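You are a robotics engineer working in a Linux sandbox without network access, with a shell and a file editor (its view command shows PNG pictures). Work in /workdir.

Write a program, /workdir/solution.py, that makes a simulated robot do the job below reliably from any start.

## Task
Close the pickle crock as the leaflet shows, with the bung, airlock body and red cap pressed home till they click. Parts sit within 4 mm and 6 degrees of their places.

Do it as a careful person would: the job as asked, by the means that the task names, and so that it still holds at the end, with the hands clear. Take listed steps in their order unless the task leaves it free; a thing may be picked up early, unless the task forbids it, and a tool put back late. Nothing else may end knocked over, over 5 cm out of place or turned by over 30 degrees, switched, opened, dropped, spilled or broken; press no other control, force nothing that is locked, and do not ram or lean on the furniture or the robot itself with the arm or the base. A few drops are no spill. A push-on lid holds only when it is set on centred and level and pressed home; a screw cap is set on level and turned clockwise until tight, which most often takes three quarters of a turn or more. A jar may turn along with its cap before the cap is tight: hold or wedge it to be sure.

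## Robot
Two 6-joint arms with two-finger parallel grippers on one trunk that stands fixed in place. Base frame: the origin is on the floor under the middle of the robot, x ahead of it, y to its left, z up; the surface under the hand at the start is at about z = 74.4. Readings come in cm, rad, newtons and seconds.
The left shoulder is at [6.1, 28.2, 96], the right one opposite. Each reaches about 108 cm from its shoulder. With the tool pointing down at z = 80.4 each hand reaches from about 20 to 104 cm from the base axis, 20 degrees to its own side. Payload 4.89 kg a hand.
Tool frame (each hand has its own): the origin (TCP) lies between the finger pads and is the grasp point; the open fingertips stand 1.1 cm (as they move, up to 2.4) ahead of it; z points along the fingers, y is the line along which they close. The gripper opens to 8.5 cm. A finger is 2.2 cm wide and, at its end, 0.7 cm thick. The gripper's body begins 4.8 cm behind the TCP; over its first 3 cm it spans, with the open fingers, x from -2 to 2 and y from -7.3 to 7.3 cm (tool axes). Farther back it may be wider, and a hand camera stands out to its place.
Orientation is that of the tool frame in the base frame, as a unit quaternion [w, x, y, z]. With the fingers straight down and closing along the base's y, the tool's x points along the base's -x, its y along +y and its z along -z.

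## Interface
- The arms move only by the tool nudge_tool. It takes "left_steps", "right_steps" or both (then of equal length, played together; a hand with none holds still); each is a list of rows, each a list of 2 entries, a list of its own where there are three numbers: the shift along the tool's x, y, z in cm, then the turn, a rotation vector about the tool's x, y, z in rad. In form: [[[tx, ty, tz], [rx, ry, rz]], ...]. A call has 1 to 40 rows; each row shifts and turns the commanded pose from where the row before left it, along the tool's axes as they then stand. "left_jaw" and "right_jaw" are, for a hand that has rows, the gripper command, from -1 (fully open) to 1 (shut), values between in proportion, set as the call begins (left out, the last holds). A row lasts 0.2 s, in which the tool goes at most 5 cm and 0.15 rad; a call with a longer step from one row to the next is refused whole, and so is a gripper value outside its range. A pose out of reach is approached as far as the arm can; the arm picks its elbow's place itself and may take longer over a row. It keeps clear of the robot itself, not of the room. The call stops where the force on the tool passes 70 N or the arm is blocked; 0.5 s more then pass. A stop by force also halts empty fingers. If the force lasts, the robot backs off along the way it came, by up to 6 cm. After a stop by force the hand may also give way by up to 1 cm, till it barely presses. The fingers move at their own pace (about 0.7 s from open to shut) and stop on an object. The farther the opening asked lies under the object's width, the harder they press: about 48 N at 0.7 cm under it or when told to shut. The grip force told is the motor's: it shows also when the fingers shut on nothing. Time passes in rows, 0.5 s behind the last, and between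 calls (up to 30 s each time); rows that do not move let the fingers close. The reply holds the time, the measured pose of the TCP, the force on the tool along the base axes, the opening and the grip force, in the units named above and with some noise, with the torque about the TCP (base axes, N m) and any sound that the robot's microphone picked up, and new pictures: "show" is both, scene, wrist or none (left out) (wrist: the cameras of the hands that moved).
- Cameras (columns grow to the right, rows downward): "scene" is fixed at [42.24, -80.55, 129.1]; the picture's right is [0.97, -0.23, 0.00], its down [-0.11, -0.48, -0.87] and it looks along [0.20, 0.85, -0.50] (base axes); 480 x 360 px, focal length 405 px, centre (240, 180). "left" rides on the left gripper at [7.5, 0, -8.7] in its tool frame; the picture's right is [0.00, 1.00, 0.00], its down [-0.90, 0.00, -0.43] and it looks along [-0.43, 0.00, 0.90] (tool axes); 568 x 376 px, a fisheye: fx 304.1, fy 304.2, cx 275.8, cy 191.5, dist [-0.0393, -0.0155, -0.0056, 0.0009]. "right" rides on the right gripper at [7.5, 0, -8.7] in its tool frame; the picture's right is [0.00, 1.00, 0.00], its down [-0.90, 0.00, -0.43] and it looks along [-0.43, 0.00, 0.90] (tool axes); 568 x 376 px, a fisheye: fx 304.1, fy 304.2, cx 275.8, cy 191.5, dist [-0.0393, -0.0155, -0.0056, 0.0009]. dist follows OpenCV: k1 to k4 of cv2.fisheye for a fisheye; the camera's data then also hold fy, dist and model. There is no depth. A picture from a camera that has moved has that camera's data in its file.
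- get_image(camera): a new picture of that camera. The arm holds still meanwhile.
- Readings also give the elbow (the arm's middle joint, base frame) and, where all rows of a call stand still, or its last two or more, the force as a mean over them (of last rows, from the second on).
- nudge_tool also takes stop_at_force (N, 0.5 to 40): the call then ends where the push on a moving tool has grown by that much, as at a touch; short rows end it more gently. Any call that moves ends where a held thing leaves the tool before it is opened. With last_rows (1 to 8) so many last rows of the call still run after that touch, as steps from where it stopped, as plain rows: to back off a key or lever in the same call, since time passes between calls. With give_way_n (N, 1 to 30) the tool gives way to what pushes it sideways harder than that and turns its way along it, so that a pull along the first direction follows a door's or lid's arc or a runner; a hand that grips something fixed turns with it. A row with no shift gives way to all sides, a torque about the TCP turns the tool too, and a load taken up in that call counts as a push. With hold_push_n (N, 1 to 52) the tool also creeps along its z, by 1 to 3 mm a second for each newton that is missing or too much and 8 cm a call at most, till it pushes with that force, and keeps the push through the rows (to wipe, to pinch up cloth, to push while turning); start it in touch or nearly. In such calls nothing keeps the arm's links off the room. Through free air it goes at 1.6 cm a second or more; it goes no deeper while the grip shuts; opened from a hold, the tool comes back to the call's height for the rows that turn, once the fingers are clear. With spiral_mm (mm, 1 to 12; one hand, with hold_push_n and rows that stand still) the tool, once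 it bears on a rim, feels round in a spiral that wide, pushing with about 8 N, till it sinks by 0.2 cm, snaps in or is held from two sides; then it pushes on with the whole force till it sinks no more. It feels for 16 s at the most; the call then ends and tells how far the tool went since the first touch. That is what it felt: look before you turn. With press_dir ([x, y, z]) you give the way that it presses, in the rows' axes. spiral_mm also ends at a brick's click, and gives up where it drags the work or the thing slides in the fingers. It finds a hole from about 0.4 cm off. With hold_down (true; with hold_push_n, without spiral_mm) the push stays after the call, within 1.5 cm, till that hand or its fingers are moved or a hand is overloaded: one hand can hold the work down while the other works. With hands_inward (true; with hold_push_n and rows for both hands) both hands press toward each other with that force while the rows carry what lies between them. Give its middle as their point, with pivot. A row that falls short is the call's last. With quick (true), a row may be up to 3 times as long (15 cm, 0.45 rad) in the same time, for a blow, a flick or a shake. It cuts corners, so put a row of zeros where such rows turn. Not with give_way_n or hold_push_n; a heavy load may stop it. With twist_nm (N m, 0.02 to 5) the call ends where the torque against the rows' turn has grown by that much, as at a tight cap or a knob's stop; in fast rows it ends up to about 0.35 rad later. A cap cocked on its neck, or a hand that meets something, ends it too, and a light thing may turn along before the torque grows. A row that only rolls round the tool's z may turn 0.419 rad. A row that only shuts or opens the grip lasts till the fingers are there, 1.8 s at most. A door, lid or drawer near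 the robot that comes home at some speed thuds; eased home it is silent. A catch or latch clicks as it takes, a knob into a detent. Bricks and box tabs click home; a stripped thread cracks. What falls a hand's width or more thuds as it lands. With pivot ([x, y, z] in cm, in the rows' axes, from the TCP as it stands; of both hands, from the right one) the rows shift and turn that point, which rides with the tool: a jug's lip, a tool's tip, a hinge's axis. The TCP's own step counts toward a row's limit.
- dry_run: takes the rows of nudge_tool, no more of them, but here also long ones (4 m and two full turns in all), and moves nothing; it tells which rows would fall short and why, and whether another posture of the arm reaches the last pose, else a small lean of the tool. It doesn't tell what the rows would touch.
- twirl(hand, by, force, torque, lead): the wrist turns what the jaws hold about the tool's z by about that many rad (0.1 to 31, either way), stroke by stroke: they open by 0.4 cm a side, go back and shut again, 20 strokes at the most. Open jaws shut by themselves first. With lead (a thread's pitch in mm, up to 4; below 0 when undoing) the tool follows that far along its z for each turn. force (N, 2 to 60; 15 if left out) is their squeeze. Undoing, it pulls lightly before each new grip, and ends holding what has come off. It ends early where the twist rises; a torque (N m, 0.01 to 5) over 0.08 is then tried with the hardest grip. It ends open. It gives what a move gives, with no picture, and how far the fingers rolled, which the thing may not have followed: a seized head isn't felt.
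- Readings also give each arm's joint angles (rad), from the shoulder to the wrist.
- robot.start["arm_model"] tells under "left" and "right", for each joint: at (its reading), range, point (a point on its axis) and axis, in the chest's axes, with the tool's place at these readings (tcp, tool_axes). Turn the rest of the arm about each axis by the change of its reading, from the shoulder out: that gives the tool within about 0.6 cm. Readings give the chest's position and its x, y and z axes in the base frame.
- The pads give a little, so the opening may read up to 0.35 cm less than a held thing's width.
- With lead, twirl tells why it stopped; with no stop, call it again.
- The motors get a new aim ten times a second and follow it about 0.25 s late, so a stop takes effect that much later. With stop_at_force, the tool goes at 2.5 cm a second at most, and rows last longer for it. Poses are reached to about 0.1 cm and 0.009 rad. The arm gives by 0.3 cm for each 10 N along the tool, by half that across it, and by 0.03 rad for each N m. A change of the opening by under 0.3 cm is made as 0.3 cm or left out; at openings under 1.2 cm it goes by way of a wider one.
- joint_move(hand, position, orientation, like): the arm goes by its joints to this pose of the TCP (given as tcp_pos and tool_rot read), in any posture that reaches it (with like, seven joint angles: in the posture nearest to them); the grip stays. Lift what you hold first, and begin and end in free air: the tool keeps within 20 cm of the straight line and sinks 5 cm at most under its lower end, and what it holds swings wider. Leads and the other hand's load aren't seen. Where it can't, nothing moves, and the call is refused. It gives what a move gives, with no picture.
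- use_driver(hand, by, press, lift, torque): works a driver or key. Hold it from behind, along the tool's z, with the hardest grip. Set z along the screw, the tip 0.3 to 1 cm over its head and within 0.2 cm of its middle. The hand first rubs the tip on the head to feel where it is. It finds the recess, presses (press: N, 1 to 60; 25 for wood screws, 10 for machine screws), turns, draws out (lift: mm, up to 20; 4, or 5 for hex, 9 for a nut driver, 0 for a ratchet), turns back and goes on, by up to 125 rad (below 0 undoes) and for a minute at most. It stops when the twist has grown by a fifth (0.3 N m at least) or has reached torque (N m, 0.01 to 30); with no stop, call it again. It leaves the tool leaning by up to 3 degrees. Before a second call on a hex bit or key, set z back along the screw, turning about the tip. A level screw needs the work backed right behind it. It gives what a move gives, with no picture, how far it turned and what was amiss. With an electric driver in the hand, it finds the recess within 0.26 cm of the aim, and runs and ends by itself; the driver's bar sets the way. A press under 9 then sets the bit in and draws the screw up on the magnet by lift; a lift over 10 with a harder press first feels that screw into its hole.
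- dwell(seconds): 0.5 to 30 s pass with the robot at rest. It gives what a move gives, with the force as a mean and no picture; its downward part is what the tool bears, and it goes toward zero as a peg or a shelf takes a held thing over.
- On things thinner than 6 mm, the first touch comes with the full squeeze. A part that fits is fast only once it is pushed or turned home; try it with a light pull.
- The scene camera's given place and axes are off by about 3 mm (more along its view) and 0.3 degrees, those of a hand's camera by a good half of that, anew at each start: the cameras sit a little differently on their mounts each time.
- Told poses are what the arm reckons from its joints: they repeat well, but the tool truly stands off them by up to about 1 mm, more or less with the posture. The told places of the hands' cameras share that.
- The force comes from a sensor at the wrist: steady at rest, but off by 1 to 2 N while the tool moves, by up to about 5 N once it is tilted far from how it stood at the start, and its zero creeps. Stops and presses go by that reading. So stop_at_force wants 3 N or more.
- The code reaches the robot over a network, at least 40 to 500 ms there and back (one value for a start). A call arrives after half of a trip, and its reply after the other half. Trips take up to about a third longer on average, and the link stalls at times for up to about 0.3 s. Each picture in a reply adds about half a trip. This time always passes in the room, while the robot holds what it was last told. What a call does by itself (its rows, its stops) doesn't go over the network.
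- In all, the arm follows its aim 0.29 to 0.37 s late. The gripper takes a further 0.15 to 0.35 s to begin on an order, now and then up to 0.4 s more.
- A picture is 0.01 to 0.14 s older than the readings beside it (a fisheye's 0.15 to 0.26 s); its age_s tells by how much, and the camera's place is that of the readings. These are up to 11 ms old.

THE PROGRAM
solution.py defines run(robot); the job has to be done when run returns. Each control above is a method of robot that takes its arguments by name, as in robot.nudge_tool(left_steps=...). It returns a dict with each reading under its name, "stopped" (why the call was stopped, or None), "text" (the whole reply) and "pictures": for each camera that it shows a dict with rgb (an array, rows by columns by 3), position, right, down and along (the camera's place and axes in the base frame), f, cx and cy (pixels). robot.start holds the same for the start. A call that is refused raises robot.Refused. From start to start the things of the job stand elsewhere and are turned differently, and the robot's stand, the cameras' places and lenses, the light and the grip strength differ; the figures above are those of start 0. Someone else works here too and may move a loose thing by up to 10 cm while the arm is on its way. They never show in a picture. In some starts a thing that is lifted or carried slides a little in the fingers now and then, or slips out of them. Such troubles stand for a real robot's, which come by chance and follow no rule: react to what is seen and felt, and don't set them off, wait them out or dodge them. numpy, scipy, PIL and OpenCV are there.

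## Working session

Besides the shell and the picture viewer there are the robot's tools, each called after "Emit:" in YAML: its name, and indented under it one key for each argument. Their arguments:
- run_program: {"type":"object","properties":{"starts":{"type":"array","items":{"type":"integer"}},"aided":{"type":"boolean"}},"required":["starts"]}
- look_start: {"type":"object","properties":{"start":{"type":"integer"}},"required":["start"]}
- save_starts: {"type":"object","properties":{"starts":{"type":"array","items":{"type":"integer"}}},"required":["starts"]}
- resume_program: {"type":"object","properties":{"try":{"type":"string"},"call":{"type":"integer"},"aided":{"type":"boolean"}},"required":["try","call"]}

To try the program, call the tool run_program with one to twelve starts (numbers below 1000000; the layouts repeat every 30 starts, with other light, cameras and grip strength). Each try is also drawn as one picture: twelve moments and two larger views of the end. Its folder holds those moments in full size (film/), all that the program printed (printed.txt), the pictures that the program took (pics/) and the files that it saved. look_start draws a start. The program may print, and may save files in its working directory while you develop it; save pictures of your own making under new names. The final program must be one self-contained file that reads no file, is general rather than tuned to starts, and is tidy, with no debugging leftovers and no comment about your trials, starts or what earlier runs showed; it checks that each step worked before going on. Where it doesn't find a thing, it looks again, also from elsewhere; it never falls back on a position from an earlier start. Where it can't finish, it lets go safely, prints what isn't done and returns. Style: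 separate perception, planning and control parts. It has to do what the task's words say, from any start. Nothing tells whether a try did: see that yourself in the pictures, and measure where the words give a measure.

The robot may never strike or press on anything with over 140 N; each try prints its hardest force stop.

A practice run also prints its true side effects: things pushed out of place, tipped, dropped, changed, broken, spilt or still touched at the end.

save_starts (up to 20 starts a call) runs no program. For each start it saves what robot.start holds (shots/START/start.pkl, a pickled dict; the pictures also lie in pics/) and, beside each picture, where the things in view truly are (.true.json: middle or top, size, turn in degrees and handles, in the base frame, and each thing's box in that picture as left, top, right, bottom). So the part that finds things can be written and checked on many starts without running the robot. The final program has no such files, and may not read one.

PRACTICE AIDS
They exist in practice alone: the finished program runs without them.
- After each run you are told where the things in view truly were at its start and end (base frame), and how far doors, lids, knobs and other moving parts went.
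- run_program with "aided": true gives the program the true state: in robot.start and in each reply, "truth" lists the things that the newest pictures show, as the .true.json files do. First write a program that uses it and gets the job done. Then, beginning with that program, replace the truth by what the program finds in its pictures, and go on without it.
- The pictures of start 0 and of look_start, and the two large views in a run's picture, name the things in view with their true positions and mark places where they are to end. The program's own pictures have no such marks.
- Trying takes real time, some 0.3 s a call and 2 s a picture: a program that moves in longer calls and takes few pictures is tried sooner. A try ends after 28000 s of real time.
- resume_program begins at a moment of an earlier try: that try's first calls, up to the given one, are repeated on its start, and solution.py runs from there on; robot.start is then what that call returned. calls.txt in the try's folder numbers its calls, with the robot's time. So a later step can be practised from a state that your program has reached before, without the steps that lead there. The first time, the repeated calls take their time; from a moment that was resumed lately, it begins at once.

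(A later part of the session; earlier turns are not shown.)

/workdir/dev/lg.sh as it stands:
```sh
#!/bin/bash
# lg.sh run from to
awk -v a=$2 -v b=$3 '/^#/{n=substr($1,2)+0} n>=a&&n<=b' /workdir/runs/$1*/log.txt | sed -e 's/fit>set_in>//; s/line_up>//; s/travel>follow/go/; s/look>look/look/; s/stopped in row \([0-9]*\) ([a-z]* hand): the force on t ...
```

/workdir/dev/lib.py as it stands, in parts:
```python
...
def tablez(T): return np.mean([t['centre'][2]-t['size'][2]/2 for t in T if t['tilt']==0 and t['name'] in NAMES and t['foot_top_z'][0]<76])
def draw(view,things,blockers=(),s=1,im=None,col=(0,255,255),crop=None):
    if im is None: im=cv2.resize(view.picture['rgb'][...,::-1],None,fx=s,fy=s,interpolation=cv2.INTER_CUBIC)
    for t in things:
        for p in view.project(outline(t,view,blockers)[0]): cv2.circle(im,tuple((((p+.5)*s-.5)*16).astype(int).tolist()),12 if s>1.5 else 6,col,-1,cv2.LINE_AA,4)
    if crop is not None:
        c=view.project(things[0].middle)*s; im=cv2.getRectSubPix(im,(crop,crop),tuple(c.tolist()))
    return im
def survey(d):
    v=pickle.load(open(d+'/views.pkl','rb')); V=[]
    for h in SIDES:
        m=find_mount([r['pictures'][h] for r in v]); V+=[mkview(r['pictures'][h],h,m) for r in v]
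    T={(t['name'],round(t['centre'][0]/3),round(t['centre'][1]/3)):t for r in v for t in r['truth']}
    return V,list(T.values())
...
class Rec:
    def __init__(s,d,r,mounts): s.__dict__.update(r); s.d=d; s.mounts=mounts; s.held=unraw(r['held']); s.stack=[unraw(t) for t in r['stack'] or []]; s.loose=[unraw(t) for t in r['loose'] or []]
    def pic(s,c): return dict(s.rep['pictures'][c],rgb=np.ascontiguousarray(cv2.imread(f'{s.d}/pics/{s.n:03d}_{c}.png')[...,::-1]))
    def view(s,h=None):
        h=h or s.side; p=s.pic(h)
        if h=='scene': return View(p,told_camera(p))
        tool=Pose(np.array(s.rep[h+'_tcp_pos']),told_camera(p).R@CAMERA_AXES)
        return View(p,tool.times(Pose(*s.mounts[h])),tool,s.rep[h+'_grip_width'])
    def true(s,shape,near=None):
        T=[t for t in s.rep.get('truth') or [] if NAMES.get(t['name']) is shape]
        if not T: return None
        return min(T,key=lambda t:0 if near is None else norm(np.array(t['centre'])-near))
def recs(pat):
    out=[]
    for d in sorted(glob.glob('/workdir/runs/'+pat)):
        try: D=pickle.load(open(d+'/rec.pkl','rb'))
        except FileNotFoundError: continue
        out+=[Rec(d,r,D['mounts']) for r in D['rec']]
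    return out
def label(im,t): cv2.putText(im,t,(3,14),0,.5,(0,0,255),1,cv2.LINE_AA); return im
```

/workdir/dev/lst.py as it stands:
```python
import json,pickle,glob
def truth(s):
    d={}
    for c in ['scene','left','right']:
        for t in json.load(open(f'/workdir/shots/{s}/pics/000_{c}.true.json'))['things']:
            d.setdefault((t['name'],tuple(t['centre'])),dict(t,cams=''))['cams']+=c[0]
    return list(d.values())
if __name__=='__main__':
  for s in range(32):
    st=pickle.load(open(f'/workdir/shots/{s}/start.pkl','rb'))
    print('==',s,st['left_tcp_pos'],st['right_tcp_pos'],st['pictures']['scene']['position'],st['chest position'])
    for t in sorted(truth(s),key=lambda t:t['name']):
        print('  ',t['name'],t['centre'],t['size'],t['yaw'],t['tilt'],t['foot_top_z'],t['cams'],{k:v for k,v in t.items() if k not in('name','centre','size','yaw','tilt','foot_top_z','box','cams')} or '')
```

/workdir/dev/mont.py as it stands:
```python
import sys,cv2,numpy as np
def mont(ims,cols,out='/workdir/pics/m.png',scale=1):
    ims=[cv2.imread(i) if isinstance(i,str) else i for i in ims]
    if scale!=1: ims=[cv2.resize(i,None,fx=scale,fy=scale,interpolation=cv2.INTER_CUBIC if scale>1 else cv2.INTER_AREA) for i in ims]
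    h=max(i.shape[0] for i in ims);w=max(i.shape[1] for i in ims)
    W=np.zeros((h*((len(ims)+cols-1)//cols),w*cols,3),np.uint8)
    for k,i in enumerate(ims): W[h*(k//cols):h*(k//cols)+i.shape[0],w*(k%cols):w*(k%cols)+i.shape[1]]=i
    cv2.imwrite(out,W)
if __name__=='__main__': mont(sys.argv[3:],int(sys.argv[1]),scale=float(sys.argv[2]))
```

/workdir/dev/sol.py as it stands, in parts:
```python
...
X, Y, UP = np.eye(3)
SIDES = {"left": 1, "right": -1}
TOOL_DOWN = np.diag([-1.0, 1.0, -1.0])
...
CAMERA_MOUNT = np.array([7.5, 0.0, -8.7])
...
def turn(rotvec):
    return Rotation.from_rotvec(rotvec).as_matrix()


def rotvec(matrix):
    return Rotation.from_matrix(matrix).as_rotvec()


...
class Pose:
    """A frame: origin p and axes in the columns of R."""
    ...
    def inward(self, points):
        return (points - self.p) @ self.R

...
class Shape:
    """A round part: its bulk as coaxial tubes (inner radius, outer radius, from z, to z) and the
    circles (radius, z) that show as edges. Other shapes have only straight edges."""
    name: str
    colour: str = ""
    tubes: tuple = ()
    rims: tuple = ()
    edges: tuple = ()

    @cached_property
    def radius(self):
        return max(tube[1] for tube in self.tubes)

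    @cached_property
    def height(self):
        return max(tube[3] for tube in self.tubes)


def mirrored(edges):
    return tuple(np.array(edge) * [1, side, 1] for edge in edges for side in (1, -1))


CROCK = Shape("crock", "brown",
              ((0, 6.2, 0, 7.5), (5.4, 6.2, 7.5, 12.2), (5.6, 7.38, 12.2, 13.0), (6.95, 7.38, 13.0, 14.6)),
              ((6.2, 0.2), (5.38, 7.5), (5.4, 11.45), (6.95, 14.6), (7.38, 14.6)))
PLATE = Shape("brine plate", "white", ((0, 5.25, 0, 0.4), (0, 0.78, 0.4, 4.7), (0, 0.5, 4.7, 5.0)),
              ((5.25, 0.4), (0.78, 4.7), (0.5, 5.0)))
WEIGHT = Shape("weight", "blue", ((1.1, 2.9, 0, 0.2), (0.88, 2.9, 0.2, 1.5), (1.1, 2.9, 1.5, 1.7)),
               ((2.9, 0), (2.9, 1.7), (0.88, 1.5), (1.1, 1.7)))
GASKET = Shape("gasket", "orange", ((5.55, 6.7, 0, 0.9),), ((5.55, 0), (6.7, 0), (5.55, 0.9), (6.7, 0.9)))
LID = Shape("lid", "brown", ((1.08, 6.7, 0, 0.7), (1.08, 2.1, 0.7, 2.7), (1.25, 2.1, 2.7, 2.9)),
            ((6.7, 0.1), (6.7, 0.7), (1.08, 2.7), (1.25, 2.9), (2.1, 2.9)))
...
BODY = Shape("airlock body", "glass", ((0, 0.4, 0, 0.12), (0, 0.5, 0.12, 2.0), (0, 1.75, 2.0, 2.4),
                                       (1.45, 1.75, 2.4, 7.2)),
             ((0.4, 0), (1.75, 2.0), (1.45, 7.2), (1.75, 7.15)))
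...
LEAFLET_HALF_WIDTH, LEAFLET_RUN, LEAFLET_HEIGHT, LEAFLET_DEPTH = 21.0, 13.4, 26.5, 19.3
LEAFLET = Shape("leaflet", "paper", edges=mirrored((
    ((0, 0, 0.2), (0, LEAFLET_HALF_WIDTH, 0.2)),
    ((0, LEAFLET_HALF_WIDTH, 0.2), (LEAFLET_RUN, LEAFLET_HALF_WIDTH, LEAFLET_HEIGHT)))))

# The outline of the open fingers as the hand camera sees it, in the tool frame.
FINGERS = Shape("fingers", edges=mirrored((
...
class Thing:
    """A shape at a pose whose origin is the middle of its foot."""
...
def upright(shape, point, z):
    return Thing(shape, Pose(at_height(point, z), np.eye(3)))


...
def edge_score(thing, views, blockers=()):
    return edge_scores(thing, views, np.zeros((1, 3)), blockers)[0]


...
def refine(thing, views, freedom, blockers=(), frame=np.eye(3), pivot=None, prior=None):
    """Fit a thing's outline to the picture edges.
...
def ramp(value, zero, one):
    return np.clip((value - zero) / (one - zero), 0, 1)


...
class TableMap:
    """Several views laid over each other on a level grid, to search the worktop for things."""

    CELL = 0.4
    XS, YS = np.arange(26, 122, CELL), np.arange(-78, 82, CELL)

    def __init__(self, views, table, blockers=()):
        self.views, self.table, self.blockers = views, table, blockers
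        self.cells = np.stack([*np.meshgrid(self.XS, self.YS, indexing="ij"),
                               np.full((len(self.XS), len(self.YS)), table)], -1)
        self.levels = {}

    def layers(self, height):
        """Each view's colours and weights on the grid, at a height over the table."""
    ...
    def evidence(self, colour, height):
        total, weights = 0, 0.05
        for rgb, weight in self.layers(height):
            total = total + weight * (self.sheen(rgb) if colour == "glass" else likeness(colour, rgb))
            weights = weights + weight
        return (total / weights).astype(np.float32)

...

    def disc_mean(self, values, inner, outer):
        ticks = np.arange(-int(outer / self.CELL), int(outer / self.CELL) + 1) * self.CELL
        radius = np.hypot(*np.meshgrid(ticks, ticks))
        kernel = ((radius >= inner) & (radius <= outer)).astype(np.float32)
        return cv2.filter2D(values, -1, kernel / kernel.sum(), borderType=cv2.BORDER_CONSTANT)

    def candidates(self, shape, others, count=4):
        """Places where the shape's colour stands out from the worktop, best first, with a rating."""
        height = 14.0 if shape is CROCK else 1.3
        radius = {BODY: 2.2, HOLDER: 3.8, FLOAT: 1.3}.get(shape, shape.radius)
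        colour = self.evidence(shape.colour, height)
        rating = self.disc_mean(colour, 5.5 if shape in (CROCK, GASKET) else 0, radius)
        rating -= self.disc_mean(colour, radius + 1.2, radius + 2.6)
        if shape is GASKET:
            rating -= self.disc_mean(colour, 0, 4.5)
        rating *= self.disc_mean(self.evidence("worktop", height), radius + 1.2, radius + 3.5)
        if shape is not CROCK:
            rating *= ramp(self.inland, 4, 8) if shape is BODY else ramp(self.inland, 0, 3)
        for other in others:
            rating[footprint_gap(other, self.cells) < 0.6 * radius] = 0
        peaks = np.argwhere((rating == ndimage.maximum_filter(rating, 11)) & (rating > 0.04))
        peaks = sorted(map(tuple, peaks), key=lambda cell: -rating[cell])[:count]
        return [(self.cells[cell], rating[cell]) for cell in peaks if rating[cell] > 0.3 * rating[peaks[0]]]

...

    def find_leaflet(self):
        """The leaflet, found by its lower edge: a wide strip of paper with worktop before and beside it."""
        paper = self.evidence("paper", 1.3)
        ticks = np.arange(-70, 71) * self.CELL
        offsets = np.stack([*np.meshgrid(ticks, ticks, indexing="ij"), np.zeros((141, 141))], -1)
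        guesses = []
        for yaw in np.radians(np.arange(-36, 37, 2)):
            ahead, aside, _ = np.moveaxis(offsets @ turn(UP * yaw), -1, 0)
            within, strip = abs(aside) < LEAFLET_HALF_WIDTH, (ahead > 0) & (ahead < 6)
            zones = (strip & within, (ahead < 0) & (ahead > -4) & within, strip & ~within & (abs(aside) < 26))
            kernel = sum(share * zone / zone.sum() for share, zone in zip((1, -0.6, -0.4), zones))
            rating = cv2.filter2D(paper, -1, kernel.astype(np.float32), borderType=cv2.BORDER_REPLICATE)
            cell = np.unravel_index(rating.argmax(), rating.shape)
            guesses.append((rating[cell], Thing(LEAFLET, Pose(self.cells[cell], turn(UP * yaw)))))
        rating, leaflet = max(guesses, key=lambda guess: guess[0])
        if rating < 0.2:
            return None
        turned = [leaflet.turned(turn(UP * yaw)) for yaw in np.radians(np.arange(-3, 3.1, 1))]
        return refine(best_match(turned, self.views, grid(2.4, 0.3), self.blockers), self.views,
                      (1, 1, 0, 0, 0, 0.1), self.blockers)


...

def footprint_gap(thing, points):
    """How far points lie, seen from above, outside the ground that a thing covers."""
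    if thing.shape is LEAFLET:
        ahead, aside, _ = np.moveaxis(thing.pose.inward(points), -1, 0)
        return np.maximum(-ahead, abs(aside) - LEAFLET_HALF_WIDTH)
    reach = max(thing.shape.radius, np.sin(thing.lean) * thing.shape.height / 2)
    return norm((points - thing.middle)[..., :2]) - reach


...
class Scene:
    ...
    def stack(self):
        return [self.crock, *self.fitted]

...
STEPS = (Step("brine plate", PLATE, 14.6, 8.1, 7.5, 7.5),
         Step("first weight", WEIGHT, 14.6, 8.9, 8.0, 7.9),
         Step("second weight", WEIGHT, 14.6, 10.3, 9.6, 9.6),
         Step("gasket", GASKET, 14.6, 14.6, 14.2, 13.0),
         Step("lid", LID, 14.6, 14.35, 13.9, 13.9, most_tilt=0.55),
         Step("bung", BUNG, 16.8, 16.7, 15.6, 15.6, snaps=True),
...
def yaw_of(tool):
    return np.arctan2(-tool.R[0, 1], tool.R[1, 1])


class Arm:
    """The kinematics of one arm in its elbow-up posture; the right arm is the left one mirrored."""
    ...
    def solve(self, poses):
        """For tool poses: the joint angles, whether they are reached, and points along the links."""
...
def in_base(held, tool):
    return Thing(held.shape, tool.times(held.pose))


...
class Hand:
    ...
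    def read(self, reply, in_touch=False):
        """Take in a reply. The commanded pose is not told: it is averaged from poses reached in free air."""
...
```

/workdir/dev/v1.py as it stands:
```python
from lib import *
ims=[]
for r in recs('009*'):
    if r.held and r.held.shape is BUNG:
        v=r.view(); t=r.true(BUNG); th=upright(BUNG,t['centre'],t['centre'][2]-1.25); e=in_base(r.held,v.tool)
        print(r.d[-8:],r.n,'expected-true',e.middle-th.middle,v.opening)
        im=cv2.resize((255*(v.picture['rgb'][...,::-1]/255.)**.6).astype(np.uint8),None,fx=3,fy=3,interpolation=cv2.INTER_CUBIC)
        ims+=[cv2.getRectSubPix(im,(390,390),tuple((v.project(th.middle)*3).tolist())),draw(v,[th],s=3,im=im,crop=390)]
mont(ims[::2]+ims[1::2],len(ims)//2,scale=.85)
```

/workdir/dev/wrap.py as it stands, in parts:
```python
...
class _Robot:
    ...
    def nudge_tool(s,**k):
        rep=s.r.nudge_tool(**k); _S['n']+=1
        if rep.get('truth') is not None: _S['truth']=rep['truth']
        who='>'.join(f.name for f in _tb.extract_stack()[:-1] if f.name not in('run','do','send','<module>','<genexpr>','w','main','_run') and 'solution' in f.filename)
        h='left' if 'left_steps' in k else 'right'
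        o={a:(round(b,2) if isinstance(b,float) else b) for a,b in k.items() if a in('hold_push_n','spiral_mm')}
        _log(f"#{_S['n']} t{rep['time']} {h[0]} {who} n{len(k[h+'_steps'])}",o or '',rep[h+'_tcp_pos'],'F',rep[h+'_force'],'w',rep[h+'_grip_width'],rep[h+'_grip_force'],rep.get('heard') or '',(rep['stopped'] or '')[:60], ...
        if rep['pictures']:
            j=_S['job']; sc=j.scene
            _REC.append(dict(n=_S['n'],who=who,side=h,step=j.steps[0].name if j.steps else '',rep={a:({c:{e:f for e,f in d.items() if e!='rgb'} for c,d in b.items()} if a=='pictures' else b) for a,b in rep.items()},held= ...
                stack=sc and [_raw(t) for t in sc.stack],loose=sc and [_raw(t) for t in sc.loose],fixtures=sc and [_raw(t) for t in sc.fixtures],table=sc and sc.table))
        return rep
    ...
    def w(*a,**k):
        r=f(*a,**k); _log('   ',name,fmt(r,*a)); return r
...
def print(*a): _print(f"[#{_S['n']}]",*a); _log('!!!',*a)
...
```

View /workdir/pics/m.png

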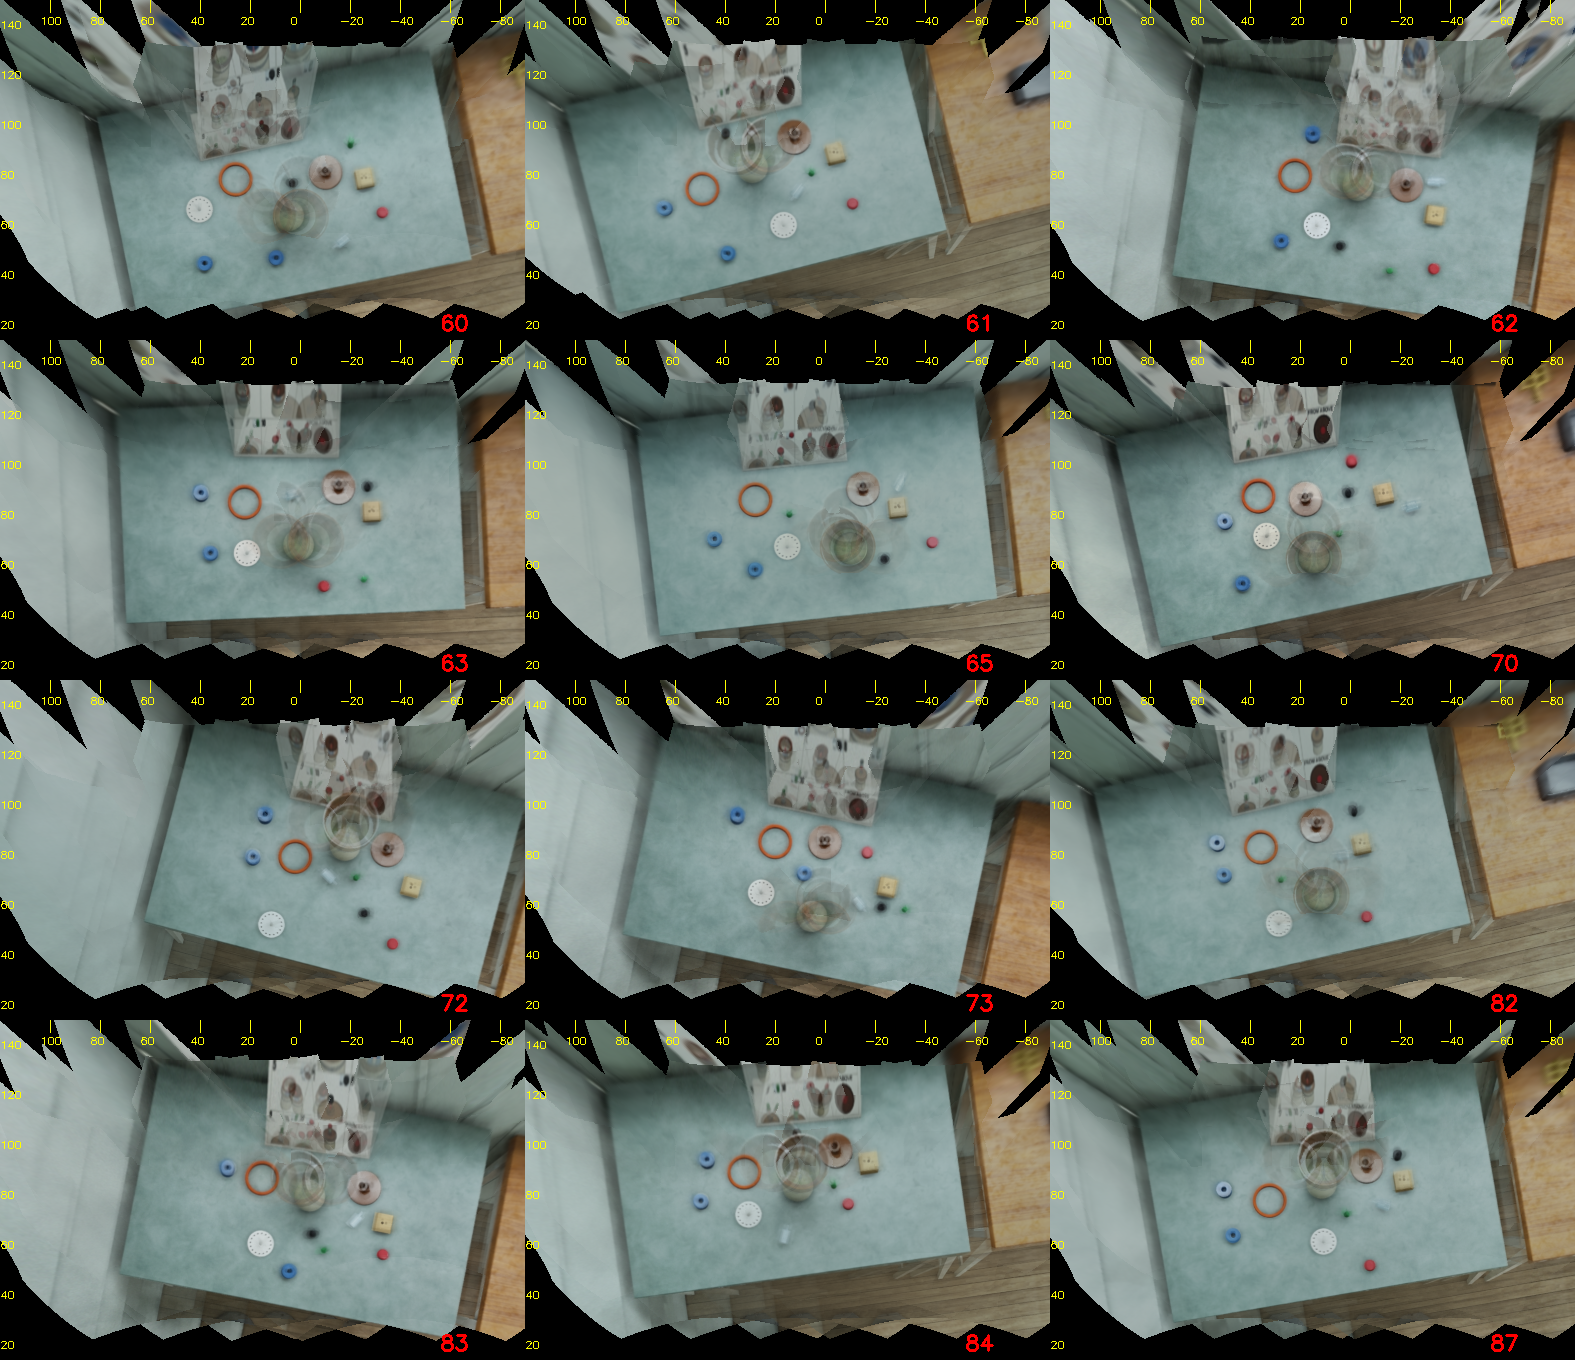

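```bash
cd /workdir/dev && ls ../runs/009_start1/pics | grep png | tr '\n' ' '; df -h /workdir | tail -1
sed -i "s/{c:{e:f for e,f in d.items() if e!='rgb'} for c,d in b.items()}/{c:{e:(cv2.imencode('.png',f)[1] if e=='rgb' else f) for e,f in d.items()} for c,d in b.items()}/" wrap.py
python - <<'E'
s=open('lib.py').read()
s=s.replace("    def pic(s,c): return dict(","    def pic(s,c):\n        if 'rgb' in s.rep['pictures'][c]: return dict(s.rep['pictures'][c],rgb=cv2.imdecode(s.rep['pictures'][c]['rgb'],1))\n        return dict(")
open('lib.py','w').write(s)
E
sed -i "s/    if r.held and r.held.shape is BUNG:/    if r.held and r.held.shape is BUNG and glob.glob(f'{r.d}\/pics\/{r.n:03d}_{r.side}.png'):/" v1.py; rm -f ../pics/m.png; python v1.py
```

```text
000_left.png 000_right.png 000_scene.png 001_left.png 001_right.png 002_left.png 002_right.png 004_left.png 004_right.png 005_left.png 005_right.png 010_left.png 010_scene.png 018_left.png 018_scene.png 027_left.png 027_scene.png 029_left.png 029_scene.png 037_left.png 037_scene.png 045_left.png 045_scene.png 047_left.png 047_scene.png 055_left.png 055_scene.png 062_left.png 062_scene.png 064_left.png 064_scene.png 071_left.png 071_scene.png 081_left.png 081_scene.png 083_left.png 083_scene.png 090_left.png 090_scene.png 096_left.png 096_scene.png 098_left.png 098_scene.png 105_left.png 105_scene.png 117_left.png 117_scene.png 119_left.png 119_right.png 120_left.png 120_right.png 121_left.png 121_right.png 123_left.png 123_right.png 126_left.png 126_right.png 128_left.png 128_right.png 129_left.png 129_right.png 130_left.png 130_right.png 134_left.png 134_right.png 135_left.png 135_right.png 136_left.png 136_right.png 137_left.png 137_right.png 141_left.png 141_right.png 142_left.png 142_right.png 143_left.png 143_right.png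 144_left.png 144_right.png 148_left.png 148_right.png 149_left.png 149_right.png 150_left.png 150_right.png 151_left.png 151_right.png 155_left.png 155_right.png 156_left.png 156_right.png 157_left.png 157_right.png 158_left.png 158_right.png 162_left.png 162_right.png 163_left.png 163_right.png 164_left.png 164_right.png 165_left.png 165_right.png /dev/vda        252G  1.9G   80G   3% /Traceback (most recent call last):
  File "/workdir/dev/v1.py", line 9, in <module>
    mont(ims[::2]+ims[1::2],len(ims)//2,scale=.85)
    ~~~~^^^^^^^^^^^^^^^^^^^^^^^^^^^^^^^^^^^^^^^^^^
  File "/workdir/dev/mont.py", line 5, in mont
    h=max(i.shape[0] for i in ims);w=max(i.shape[1] for i in ims)
ValueError: max() iterable argument is empty
```

```bash
cd /workdir/dev && head -12 ../runs/009_start1/calls.txt | cut -c1-100
sed -i "s/{c:{e:(cv2.imencode('.png',f)\[1\] if e=='rgb' else f) for e,f in d.items()} for c,d in b.items()}/{c:{e:f for e,f in d.items() if e!='rgb'} for c,d in b.items()}/" wrap.py; grep -c imencode wrap.py
python - <<'E'
s=open('lib.py').read()
s=s.replace("{s.n:03d}_{c}.png","{s.num}_{c}.png").replace("        out+=[Rec(d,r,D['mounts']) for r in D['rec']]","        nums=sorted({f.split('/')[-1].split('_')[0] for f in glob.glob(d+'/pics/*.png')},key=int)[1:]\n        out+=[Rec(d,dict(r,num=k),D['mounts']) for r,k in zip(D['rec'],nums[-len(D['rec']):])]")
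open('lib.py','w').write(s)
E
sed -i "s/ and glob.glob(.*):/:/" v1.py; python v1.py
```

```text
1 3.6 s nudge_tool
2 6.5 s nudge_tool
3 9.4 s nudge_tool
4 12.3 s nudge_tool
5 14.4 s nudge_tool
6 26.6 s nudge_tool
7 27.9 s nudge_tool
8 29.8 s nudge_tool
9 33.0 s nudge_tool
10 35.3 s nudge_tool
11 37.4 s nudge_tool
12 40.7 s nudge_tool
0
9_start0 116 expected-true [-0.061  0.116 -0.125] 3.08
9_start0 128 expected-true [-0.024  0.005  0.296] 3.28
9_start1 87 expected-true [ 0.169  0.051 -0.201] 3.12
_start13 100 expected-true [-0.03   0.01  -0.058] 3.08
9_start4 117 expected-true [ 0.019  0.051 -0.036] 3.12
```

View /workdir/pics/m.png

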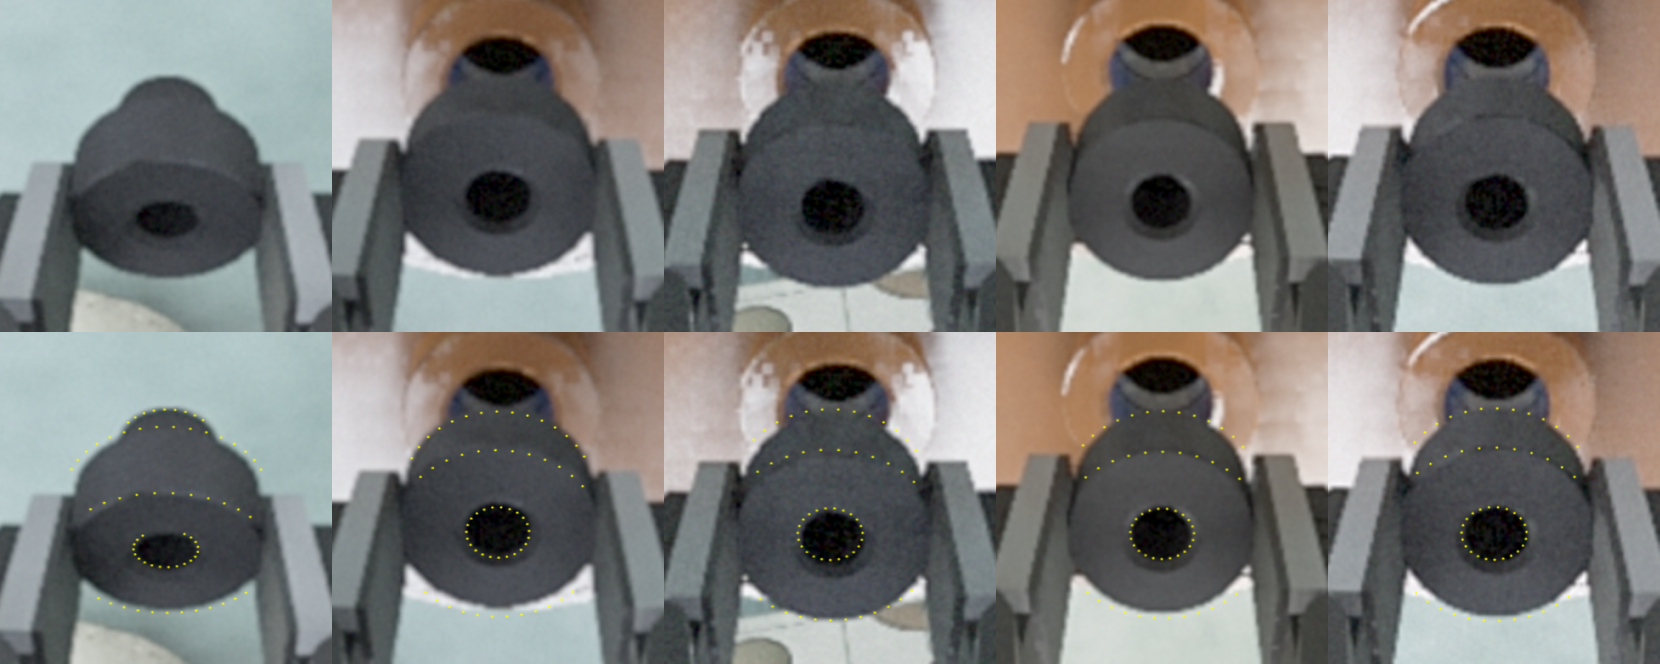

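```bash
cd /workdir/dev && grep -h -B1 "find_near crock" ../runs/009*/log.txt | grep -v '^--' | sed -e 's/ *find_in_hand \([a-z ]*\)@.*/\1/' -e 's/.*ERR/ /' -e 's/truetilt0//' | paste - - | sort; ./lg.sh 009_start1/ 58 84 130 | grep -v "pick\|rise\|follow"
cat > v2.py <<'E'
from lib import *
ims=[]
for r in recs('009*t[01]'):
    if r.held and r.held.shape in (PLATE,WEIGHT,GASKET,LID) and r.step!='second weight':
        v=r.view(); t=r.true(CROCK); th=upright(CROCK,t['centre'],t['centre'][2]-7.3); e=in_base(r.held,v.tool)
        ims+=[draw(v,[th],[e]+r.stack[1:],s=1)[:,60:500]]
mont(ims,4)
E
python v2.py
```

```text
brine plate	 [ 0.03  0.09 -0.11]  moved[-0.06  0.01  0.  ] sc0.49
brine plate	 [-0.02 -0.05 -0.19]  moved[-0.09  0.03  0.  ] sc0.45
brine plate	 [-0.03  0.05 -0.08]  moved[-0.04  0.03  0.  ] sc0.54
brine plate	 [-0.12  0.02 -0.03]  moved[-0.05  0.05  0.  ] sc0.55
bung	 [ 0.02 -0.03 -0.19]  moved[ 0.   -0.06  0.  ] sc0.44
bung	 [ 0.03  0.05 -0.11]  moved[ 0.02 -0.03  0.  ] sc0.57
bung	 [-0.02  0.03 -0.08]  moved[-0.01  0.    0.  ] sc0.58
bung	 [-0.07  0.03 -0.03]  moved[-0.03  0.    0.  ] sc0.58
gasket	 [ 0.03 -0.19 -0.19]  moved[-0.07 -0.3   0.  ] sc0.34
gasket	 [ 0.08  0.05 -0.11]  moved[-0.16  0.06  0.  ] sc0.45
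gasket	 [-0.01  0.04 -0.08]  moved[-0.02  0.02  0.  ] sc0.51
gasket	 [-0.11 -0.01 -0.03]  moved[-0.06  0.02  0.  ] sc0.46
lid	 [ 0.    0.08 -0.11]  moved[-0.09  0.01  0.  ] sc0.40
lid	 [ 0.01  0.03 -0.19]  moved[-0.02  0.52  0.  ] sc0.33
lid	 [-0.01  0.03 -0.08]  moved[-0.   -0.01  0.  ] sc0.41
lid	 [-0.04  0.03 -0.03]  moved[0.07 0.04 0.  ] sc0.36
weight	 [ 0.    0.04 -0.08]  moved[ 0.03 -0.01  0.  ] sc0.42
weight	 [ 0.01  0.01 -0.08]  moved[ 0.01 -0.03  0.  ] sc0.43
weight	 [ 0.1   0.11 -0.19]  moved[-0.02  0.01  0.  ] sc0.29
weight	 [ 0.13  0.11 -0.19]  moved[0.15 0.15 0.  ] sc0.29
weight	 [ 0.24 -0.01 -0.11]  moved[ 0.15 -0.09  0.  ] sc0.30
weight	 [ 0.25  0.11 -0.11]  moved[0.22 0.02 0.  ] sc0.31
weight	 [-0.06  0.04 -0.03]  moved[0.03 0.01 0.  ] sc0.44
weight	 [-0.09  0.03 -0.03]  moved[0.03 0.01 0.  ] sc0.41awk: fatal: cannot open file `/workdir/runs/009_start1/*/log.txt' for reading: No such file or directory
```

View /workdir/pics/m.png

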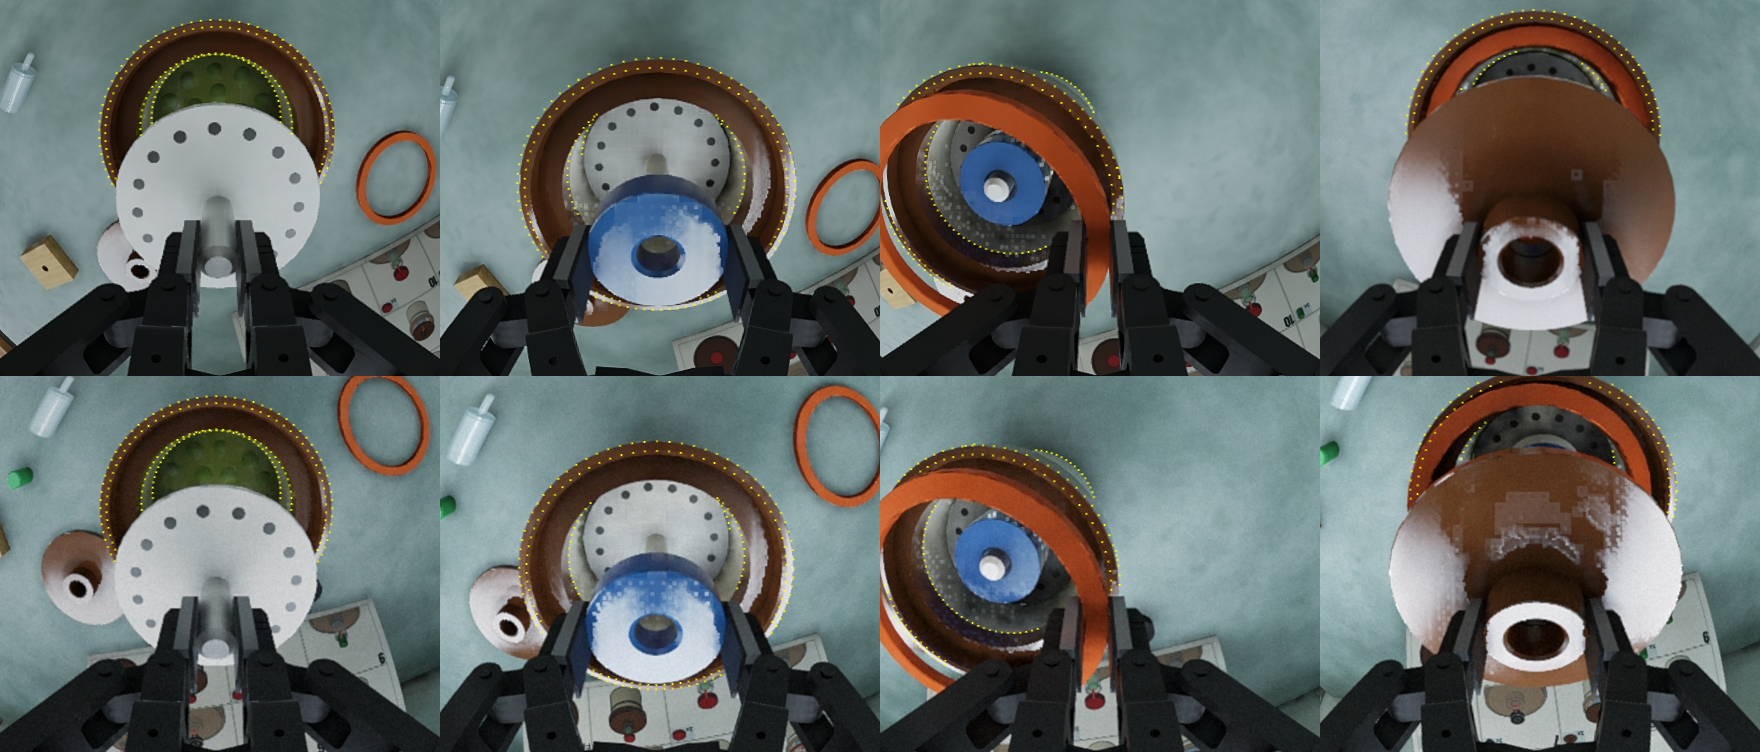

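```bash
cd /workdir/dev && sed -i 's#runs/$1\*/log#runs/$1/log#' lg.sh && ./lg.sh 009_start1 40 63 130 | grep -v "pick\|rise\|follow"
```

```text
#41 t112.9 l go n15 [82.75, 28.92, 93.11] F [0.3, 0.7, -0.6] w 5.64 27.7 
#42 t114.1 l look n2 [82.74, 28.93, 93.09] F [0.5, 0.8, -0.2] w 5.64 27.6 
 in_hand weight@[82.71 28.92 91.42] lean1 ERR[0.11 0.02 0.02] tt0 moved[ 0.05 -0.01 -0.16] sc0.52
 near crock@[82.9 29.11 81.11] lean0 ERR[ 0.1 0.11 -0.19] tt0 moved[-0.02 0.01 0. ] sc0.29
 near brine plate@[82.85 28.98 83.81] lean0 ERR[ 0.15 -0.02 -0.19] tt0 moved[0.07 0.01 0. ] sc0.34
#43 t116.1 l move n1 [82.83, 28.92, 92.14] F [0.6, 0.1, -0.7] w 5.64 27.5 
#44 t120.9 l lower n20 [82.92, 28.97, 86.23] F [-0.1, 0.7, 0.5] w 5.64 27.2 TOUCH20
#45 t122.4 l fit>let_go n2 [82.92, 28.97, 86.23] F [0.4, 1.4, -0.6] w 6.29 0.1 
#48 t127.7 l fit>look n2 [82.89, 28.95, 94.43] F [-0.4, 0.4, -0.4] w 8.53 0.1 
 near weight@[83. 28.94 84.26] lean0 ERR[ 0.2 0.04 -0.24] tt0 moved[ 0.15 -0.04 0. ] sc0.49
 near gasket@[74.17 48.81 74.26] lean0 ERR[ 0.07 0.01 -0.14] tt0 moved[ 0.03 -0.02 0. ] sc0.50
#55 t144.8 l go n11 [82.88, 35.18, 93.13] F [0.7, 0.2, -0.4] w 1.17 41.8 
#56 t146.1 l look n2 [82.88, 35.19, 93.12] F [0.1, 0.3, -0.4] w 1.17 41.4 
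 in_hand gasket@[82.91 29.03 91. ] lean1 ERR[ 0.01 -0.07 -0. ] tt0 moved[ 0. -0.03 -0.12] sc0.44
 near crock@[82.83 28.81 81.11] lean0 ERR[ 0.03 -0.19 -0.19] tt0 moved[-0.07 -0.3 0. ] sc0.34
#57 t147.6 l move n1 [82.78, 35.0, 92.25] F [0.4, 0.3, -0.2] w 1.17 41.8 
#58 t149.7 l lower n7 [82.85, 34.99, 91.1] F [0.3, 0.3, 0.9] w 1.17 41.3 TOUCH6
#59 t151.0 l lower n4 [82.84, 34.99, 91.1] F [0.4, 0.4, 0.9] w 1.17 41.2 TOUCH3
#60 t159.7 l push n8 {'hold_push_n': 8.0, 'spiral_mm': 5} [83.0, 34.86, 90.85] F [0.7, -0.9, 0.7] w 1.2 41.8 stopped in row 8 (lef
#61 t161.0 l lower n2 [83.0, 34.85, 90.84] F [0.6, 0.3, 0.3] w 1.2 41.7 TOUCH2
#62 t162.7 l fit>let_go n2 [82.99, 34.82, 90.87] F [0.0, -1.4, 0.3] w 2.08 0.0 
```

```bash
cd /workdir/dev && cat > e1.py <<'E'
from lib import *
import collections
R=recs(sys.argv[1]); E=collections.defaultdict(list)
for r in R:
    if 'survey' in r.who or not r.stack or 'inspect' in r.who: continue
    v=r.view(); s=int(r.d.split('start')[-1])%30; z=tablez(truth(s))
    held=[in_base(r.held,v.tool)] if r.held else []
    if 'pick' in r.who:
        sh=[x.shape for x in STEPS if x.name==r.step][0]; t=r.true(sh,v.tool.p)
        if sh is BODY or not t: continue
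        th=upright(sh,t['centre'],z); b=r.stack; key='pick '+sh.name
    elif 'fit' in r.who:
        t=r.true(CROCK)
        if not t: continue
        th=upright(CROCK,t['centre'],z); b=r.stack[1:]+held+([] if held else [upright([x.shape for x in STEPS if x.name==r.step][0],t['centre'],z+[x.home for x in STEPS if x.name==r.step][0])]); key='crock '+r.step[-6:]+(' held' if held else '')
    else: continue
    f=refine(refine(th,[v],(1,1,.5,0,0,0),b),[v],(1,1,.5,0,0,0),b)
    e=(f.middle-th.middle)@turn(UP*yaw_of(v.tool)); E[key].append([*e,edge_score(f,[v],b)])
    if th.shape is CROCK: E['~'+r.d[-7:]+r.side].append([*e,r.table-z])
for k in sorted(E): print(f'{k:20s}',len(E[k]),np.mean(E[k],0).round(2),np.std(E[k],0).round(2))
for d in {r.d:r for r in R}.values(): print([ (d.mounts[h][0]-CAMERA_MOUNT).round(2) for h in SIDES])
E
python e1.py '009*'
```

```text
crock  plate         4 [-0.05  0.02 -0.01  0.48] [0.05 0.06 0.06 0.01]
crock  plate held    4 [-0.03  0.01 -0.06  0.52] [0.06 0.06 0.05 0.03]
crock bung           4 [0.01 0.02 0.01 0.57] [0.05 0.02 0.07 0.03]
crock bung held      4 [-0.    0.02 -0.01  0.59] [0.04 0.02 0.06 0.02]
crock gasket         4 [-0.    0.03 -0.04  0.47] [0.05 0.06 0.05 0.05]
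crock gasket held    4 [-0.    0.01 -0.07  0.5 ] [0.05 0.06 0.06 0.01]
crock lid            4 [0.   0.02 0.   0.57] [0.05 0.02 0.06 0.04]
crock lid held       4 [ 0.    0.04 -0.1   0.39] [0.05 0.02 0.09 0.02]
crock weight         8 [-0.03  0.02 -0.02  0.52] [0.05 0.06 0.06 0.01]
crock weight held    8 [-0.01  0.03 -0.02  0.44] [0.05 0.05 0.07 0.01]
pick brine plate     6 [ 0.05  0.02 -0.06  0.45] [0.03 0.03 0.05 0.02]
pick bung            5 [ 0.11 -0.   -0.26  0.58] [0.08 0.04 0.05 0.04]
pick gasket          5 [ 0.05  0.01 -0.08  0.56] [0.03 0.05 0.05 0.01]
pick lid             5 [0.02 0.   0.01 0.51] [0.03 0.04 0.06 0.02]
pick weight          9 [ 0.06  0.02 -0.15  0.52] [0.05 0.03 0.05 0.03]
~_start0left         8 [ 0.03  0.11 -0.01 -0.13] [0.02 0.01 0.03 0.  ]
~_start0right        4 [ 0.06  0.04 -0.07 -0.13] [0.01 0.01 0.04 0.  ]
~_start1left         12 [ 0.02 -0.02  0.07 -0.17] [0.03 0.03 0.03 0.  ]
~_start4left         8 [-0.09 -0.02 -0.09 -0.05] [0.01 0.02 0.01 0.  ]
~_start4right        4 [-0.05  0.03 -0.07 -0.05] [0.01 0.01 0.07 0.  ]
~start13left         12 [-0.03  0.03 -0.08 -0.1 ] [0.02 0.01 0.04 0.  ]
[array([ 0.08, -0.11,  0.01]), array([0.04, 0.19, 0.09])]
[array([ 0.14, -0.01, -0.06]), array([-0.02, -0.07, -0.03])]
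[array([ 0.03,  0.15, -0.04]), array([-0.01, -0.13,  0.12])]
[array([-0.06, -0.08,  0.12]), array([-0.2 ,  0.06,  0.02])]
```

```bash
cd /workdir && cat > dev/ed.py <<'E'
FILES={'a':'a_head','b':'b_view','c':'c_find','d':'d_plan','e':'e_control','f':'f_job'}
def path(k): return f'/workdir/src/{FILES[k]}.py' if k in FILES else k
def sub(k,a,b):
    s=open(path(k)).read(); assert s.count(a)==1,(k,a,s.count(a)); open(path(k),'w').write(s.replace(a,b))
def span(k,a,b,new):
    s=open(path(k)).read(); assert s.count(a)==1,(k,a,s.count(a)); i=s.index(a); j=s.index(b,i+1) if b else len(s); open(path(k),'w').write(s[:i]+new+s[j:])
E
cd dev && python - <<'E'
from ed import *
sub('a','# The outline of the open','''# The worktop, from the middle of its front edge; walls rise along its left and its back edge.
WORKTOP_HALF_WIDTH, WORKTOP_DEPTH = 68.0, 80.0
WORKTOP = Shape("worktop", "worktop", edges=mirrored((
    ((0, 0, 0), (0, WORKTOP_HALF_WIDTH, 0)), ((0, WORKTOP_HALF_WIDTH, 0), (WORKTOP_DEPTH, WORKTOP_HALF_WIDTH, 0)))))

# The outline of the open''')
span('c','''    @cached_property
    def inland''','    def disc_mean','')
span('c','    def candidates(','        height = 14.0','''    def candidates(self, shape, others, count=4):
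        """Places where the shape's colour stands out from the worktop, best first, with a rating."""
''')
sub('c','''        if shape is not CROCK:
            rating *= ramp(self.inland, 4, 8) if shape is BODY else ramp(self.inland, 0, 3)
        for other in others:
            rating[footprint_gap(other, self.cells) < 0.6 * radius] = 0
''','''        for other in others:
            gap = footprint_gap(other, self.cells)
            rating *= ramp(gap, 1.5, 6) if other.shape is WORKTOP else gap > 0.6 * radius
''')
sub('c','''    def find_leaflet(self):''','''    def find_worktop(self):
        """The worktop, found by its front and right edges, where its colour ends."""
        seen = sum(weight for _, weight in self.layers(0.0)) > 0.2
        cells, colour = self.cells[seen], self.evidence("worktop", 0.0)[seen]

        def sharpest_rise(places):
            bins = ((places - places.min()) / self.CELL).astype(int)
            sums, counts = (np.convolve(np.bincount(bins, weights), np.ones(5)) for weights in (colour, None))
            means = sums / (counts + 1)
            rise = (means[5:] - means[:-5]) * np.minimum(counts[5:], counts[:-5])
            return rise.max(), places.min() + (rise.argmax() + 1) * self.CELL

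        guesses = []
        for yaw in np.radians(np.arange(-25, 25.1, 0.5)):
            R = turn(UP * yaw)
            (front_rise, front), (right_rise, right) = sharpest_rise(cells @ R[:, 0]), sharpest_rise(cells @ R[:, 1])
            guesses.append((front_rise + right_rise, Pose(R @ [front, right + WORKTOP_HALF_WIDTH, self.table], R)))
        return Thing(WORKTOP, max(guesses, key=lambda guess: guess[0])[1])

    def find_leaflet(self):''')
sub('c','XS, YS = np.arange(26, 122, CELL), np.arange(-78, 82, CELL)','XS, YS = np.arange(26, 122, CELL), np.arange(-86, 86, CELL)')
span('c','def footprint_gap','    reach = max(thing','''def footprint_gap(thing, points):
    """How far points lie, seen from above, outside the ground that a thing covers, or inside the worktop."""
    ahead, aside, _ = np.moveaxis(thing.pose.inward(points), -1, 0)
    if thing.shape is WORKTOP:
        return np.min([ahead, WORKTOP_DEPTH - ahead, WORKTOP_HALF_WIDTH - abs(aside)], 0)
    if thing.shape is LEAFLET:
        return np.maximum(-ahead, abs(aside) - LEAFLET_HALF_WIDTH)
''')
E
cat > w2.py <<'E'
from lib import *
ims=[]
sets=[(d[-2:],*survey(d)) for d in sorted(glob.glob('/workdir/runs/008*'))]
for n,V,T in sets:
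    z=tablez(T); t0=time.time(); M=TableMap(V,z); W=M.find_worktop(); t1=time.time()
    L=M.layers(0.0); w=sum(x[1]**2 for x in L)+1e-6; im=sum(x[0]*x[1][...,None]**2 for x in L)/w[...,None]
    im[abs(footprint_gap(W,M.cells))<.25]=(255,0,0)
    st=pickle.load(open(f'/workdir/shots/{int(n)%30}/start.pkl','rb')); A=Arm(st,'left')
    def gap(p): return (68-W.pose.inward(A.solve([Pose(np.array(p,float),TOOL_DOWN)])[2][0])[:,1]).min().round(1)
    print(n,W.pose.p,round(np.degrees(rotvec(W.pose.R)[2]),1),f'{t1-t0:.1f}s','scenecam',W.pose.inward(np.array(st['pictures']['scene']['position'])).round(1),[float(gap(p)) for p in ((72,42,108),(72,35,108),(46,35,108),(34,35,110))], gap((58.46,62.83,110.3)) if n=='60' else '', gap((54.35,62.6,110.2)) if n=='60' else '')
    ims.append(label(np.ascontiguousarray(im.clip(0,255).astype(np.uint8)[::-1,::-1,::-1]),n))
mont(ims,3)
E
python w2.py
```

```text
60 [32.333 -2.767 74.575] 11.5 0.3s scenecam [ -5.8 -78.2  54.5] [16.7, 20.5, 17.9, 16.3] -1.1 -1.0
61 [40.823 16.583 74.025] 14.0 0.3s scenecam [   7.1 -115.5   50.1] [35.1, 37.2, 34.0, 33.0]  
62 [27.95  -4.19  73.425] -8.5 0.3s scenecam [ 19.3 -78.1  57.4] [4.8, 10.2, 15.0, 17.8]  
63 [39.001  1.367 74.225] 2.5 0.3s scenecam [ -26.4 -107.2   58.4] [15.2, 21.0, 20.6, 21.0]  
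65 [38.424 -1.389 73.925] 6.0 0.3s scenecam [ -28.9 -112.9   52. ] [14.0, 19.9, 17.8, 17.4]  
70 [41.036  8.81  74.375] 12.5 0.3s scenecam [  1.7 -85.5  49.1] [26.8, 29.9, 27.4, 25.7]  
72 [36.015 -3.479 74.125] -14.5 0.3s scenecam [ 20.7 -81.2  45.9] [5.6, 10.7, 18.2, 22.4]  
73 [33.986 14.505 74.925] -11.5 0.3s scenecam [-27.5 -71.6  47.9] [23.3, 28.6, 34.7, 38.2]  
82 [36.998 17.782 74.775] 12.5 0.3s scenecam [ 17.4 -85.5  48.5] [36.4, 39.6, 37.1, 35.3]  
83 [35.289  5.509 73.025] -11.0 0.3s scenecam [  4.6 -88.7  34.8] [14.8, 20.1, 26.0, 29.5]  
84 [47.435  8.655 74.425] 8.0 0.3s scenecam [ -67.5 -117.2   63. ] [23.7, 29.5, 26.5, 25.7]  
87 [39.791  3.657 74.225] 9.5 0.3s scenecam [ -8.6 -66.6  57.5] [20.5, 25.7, 22.7, 21.5]  
```

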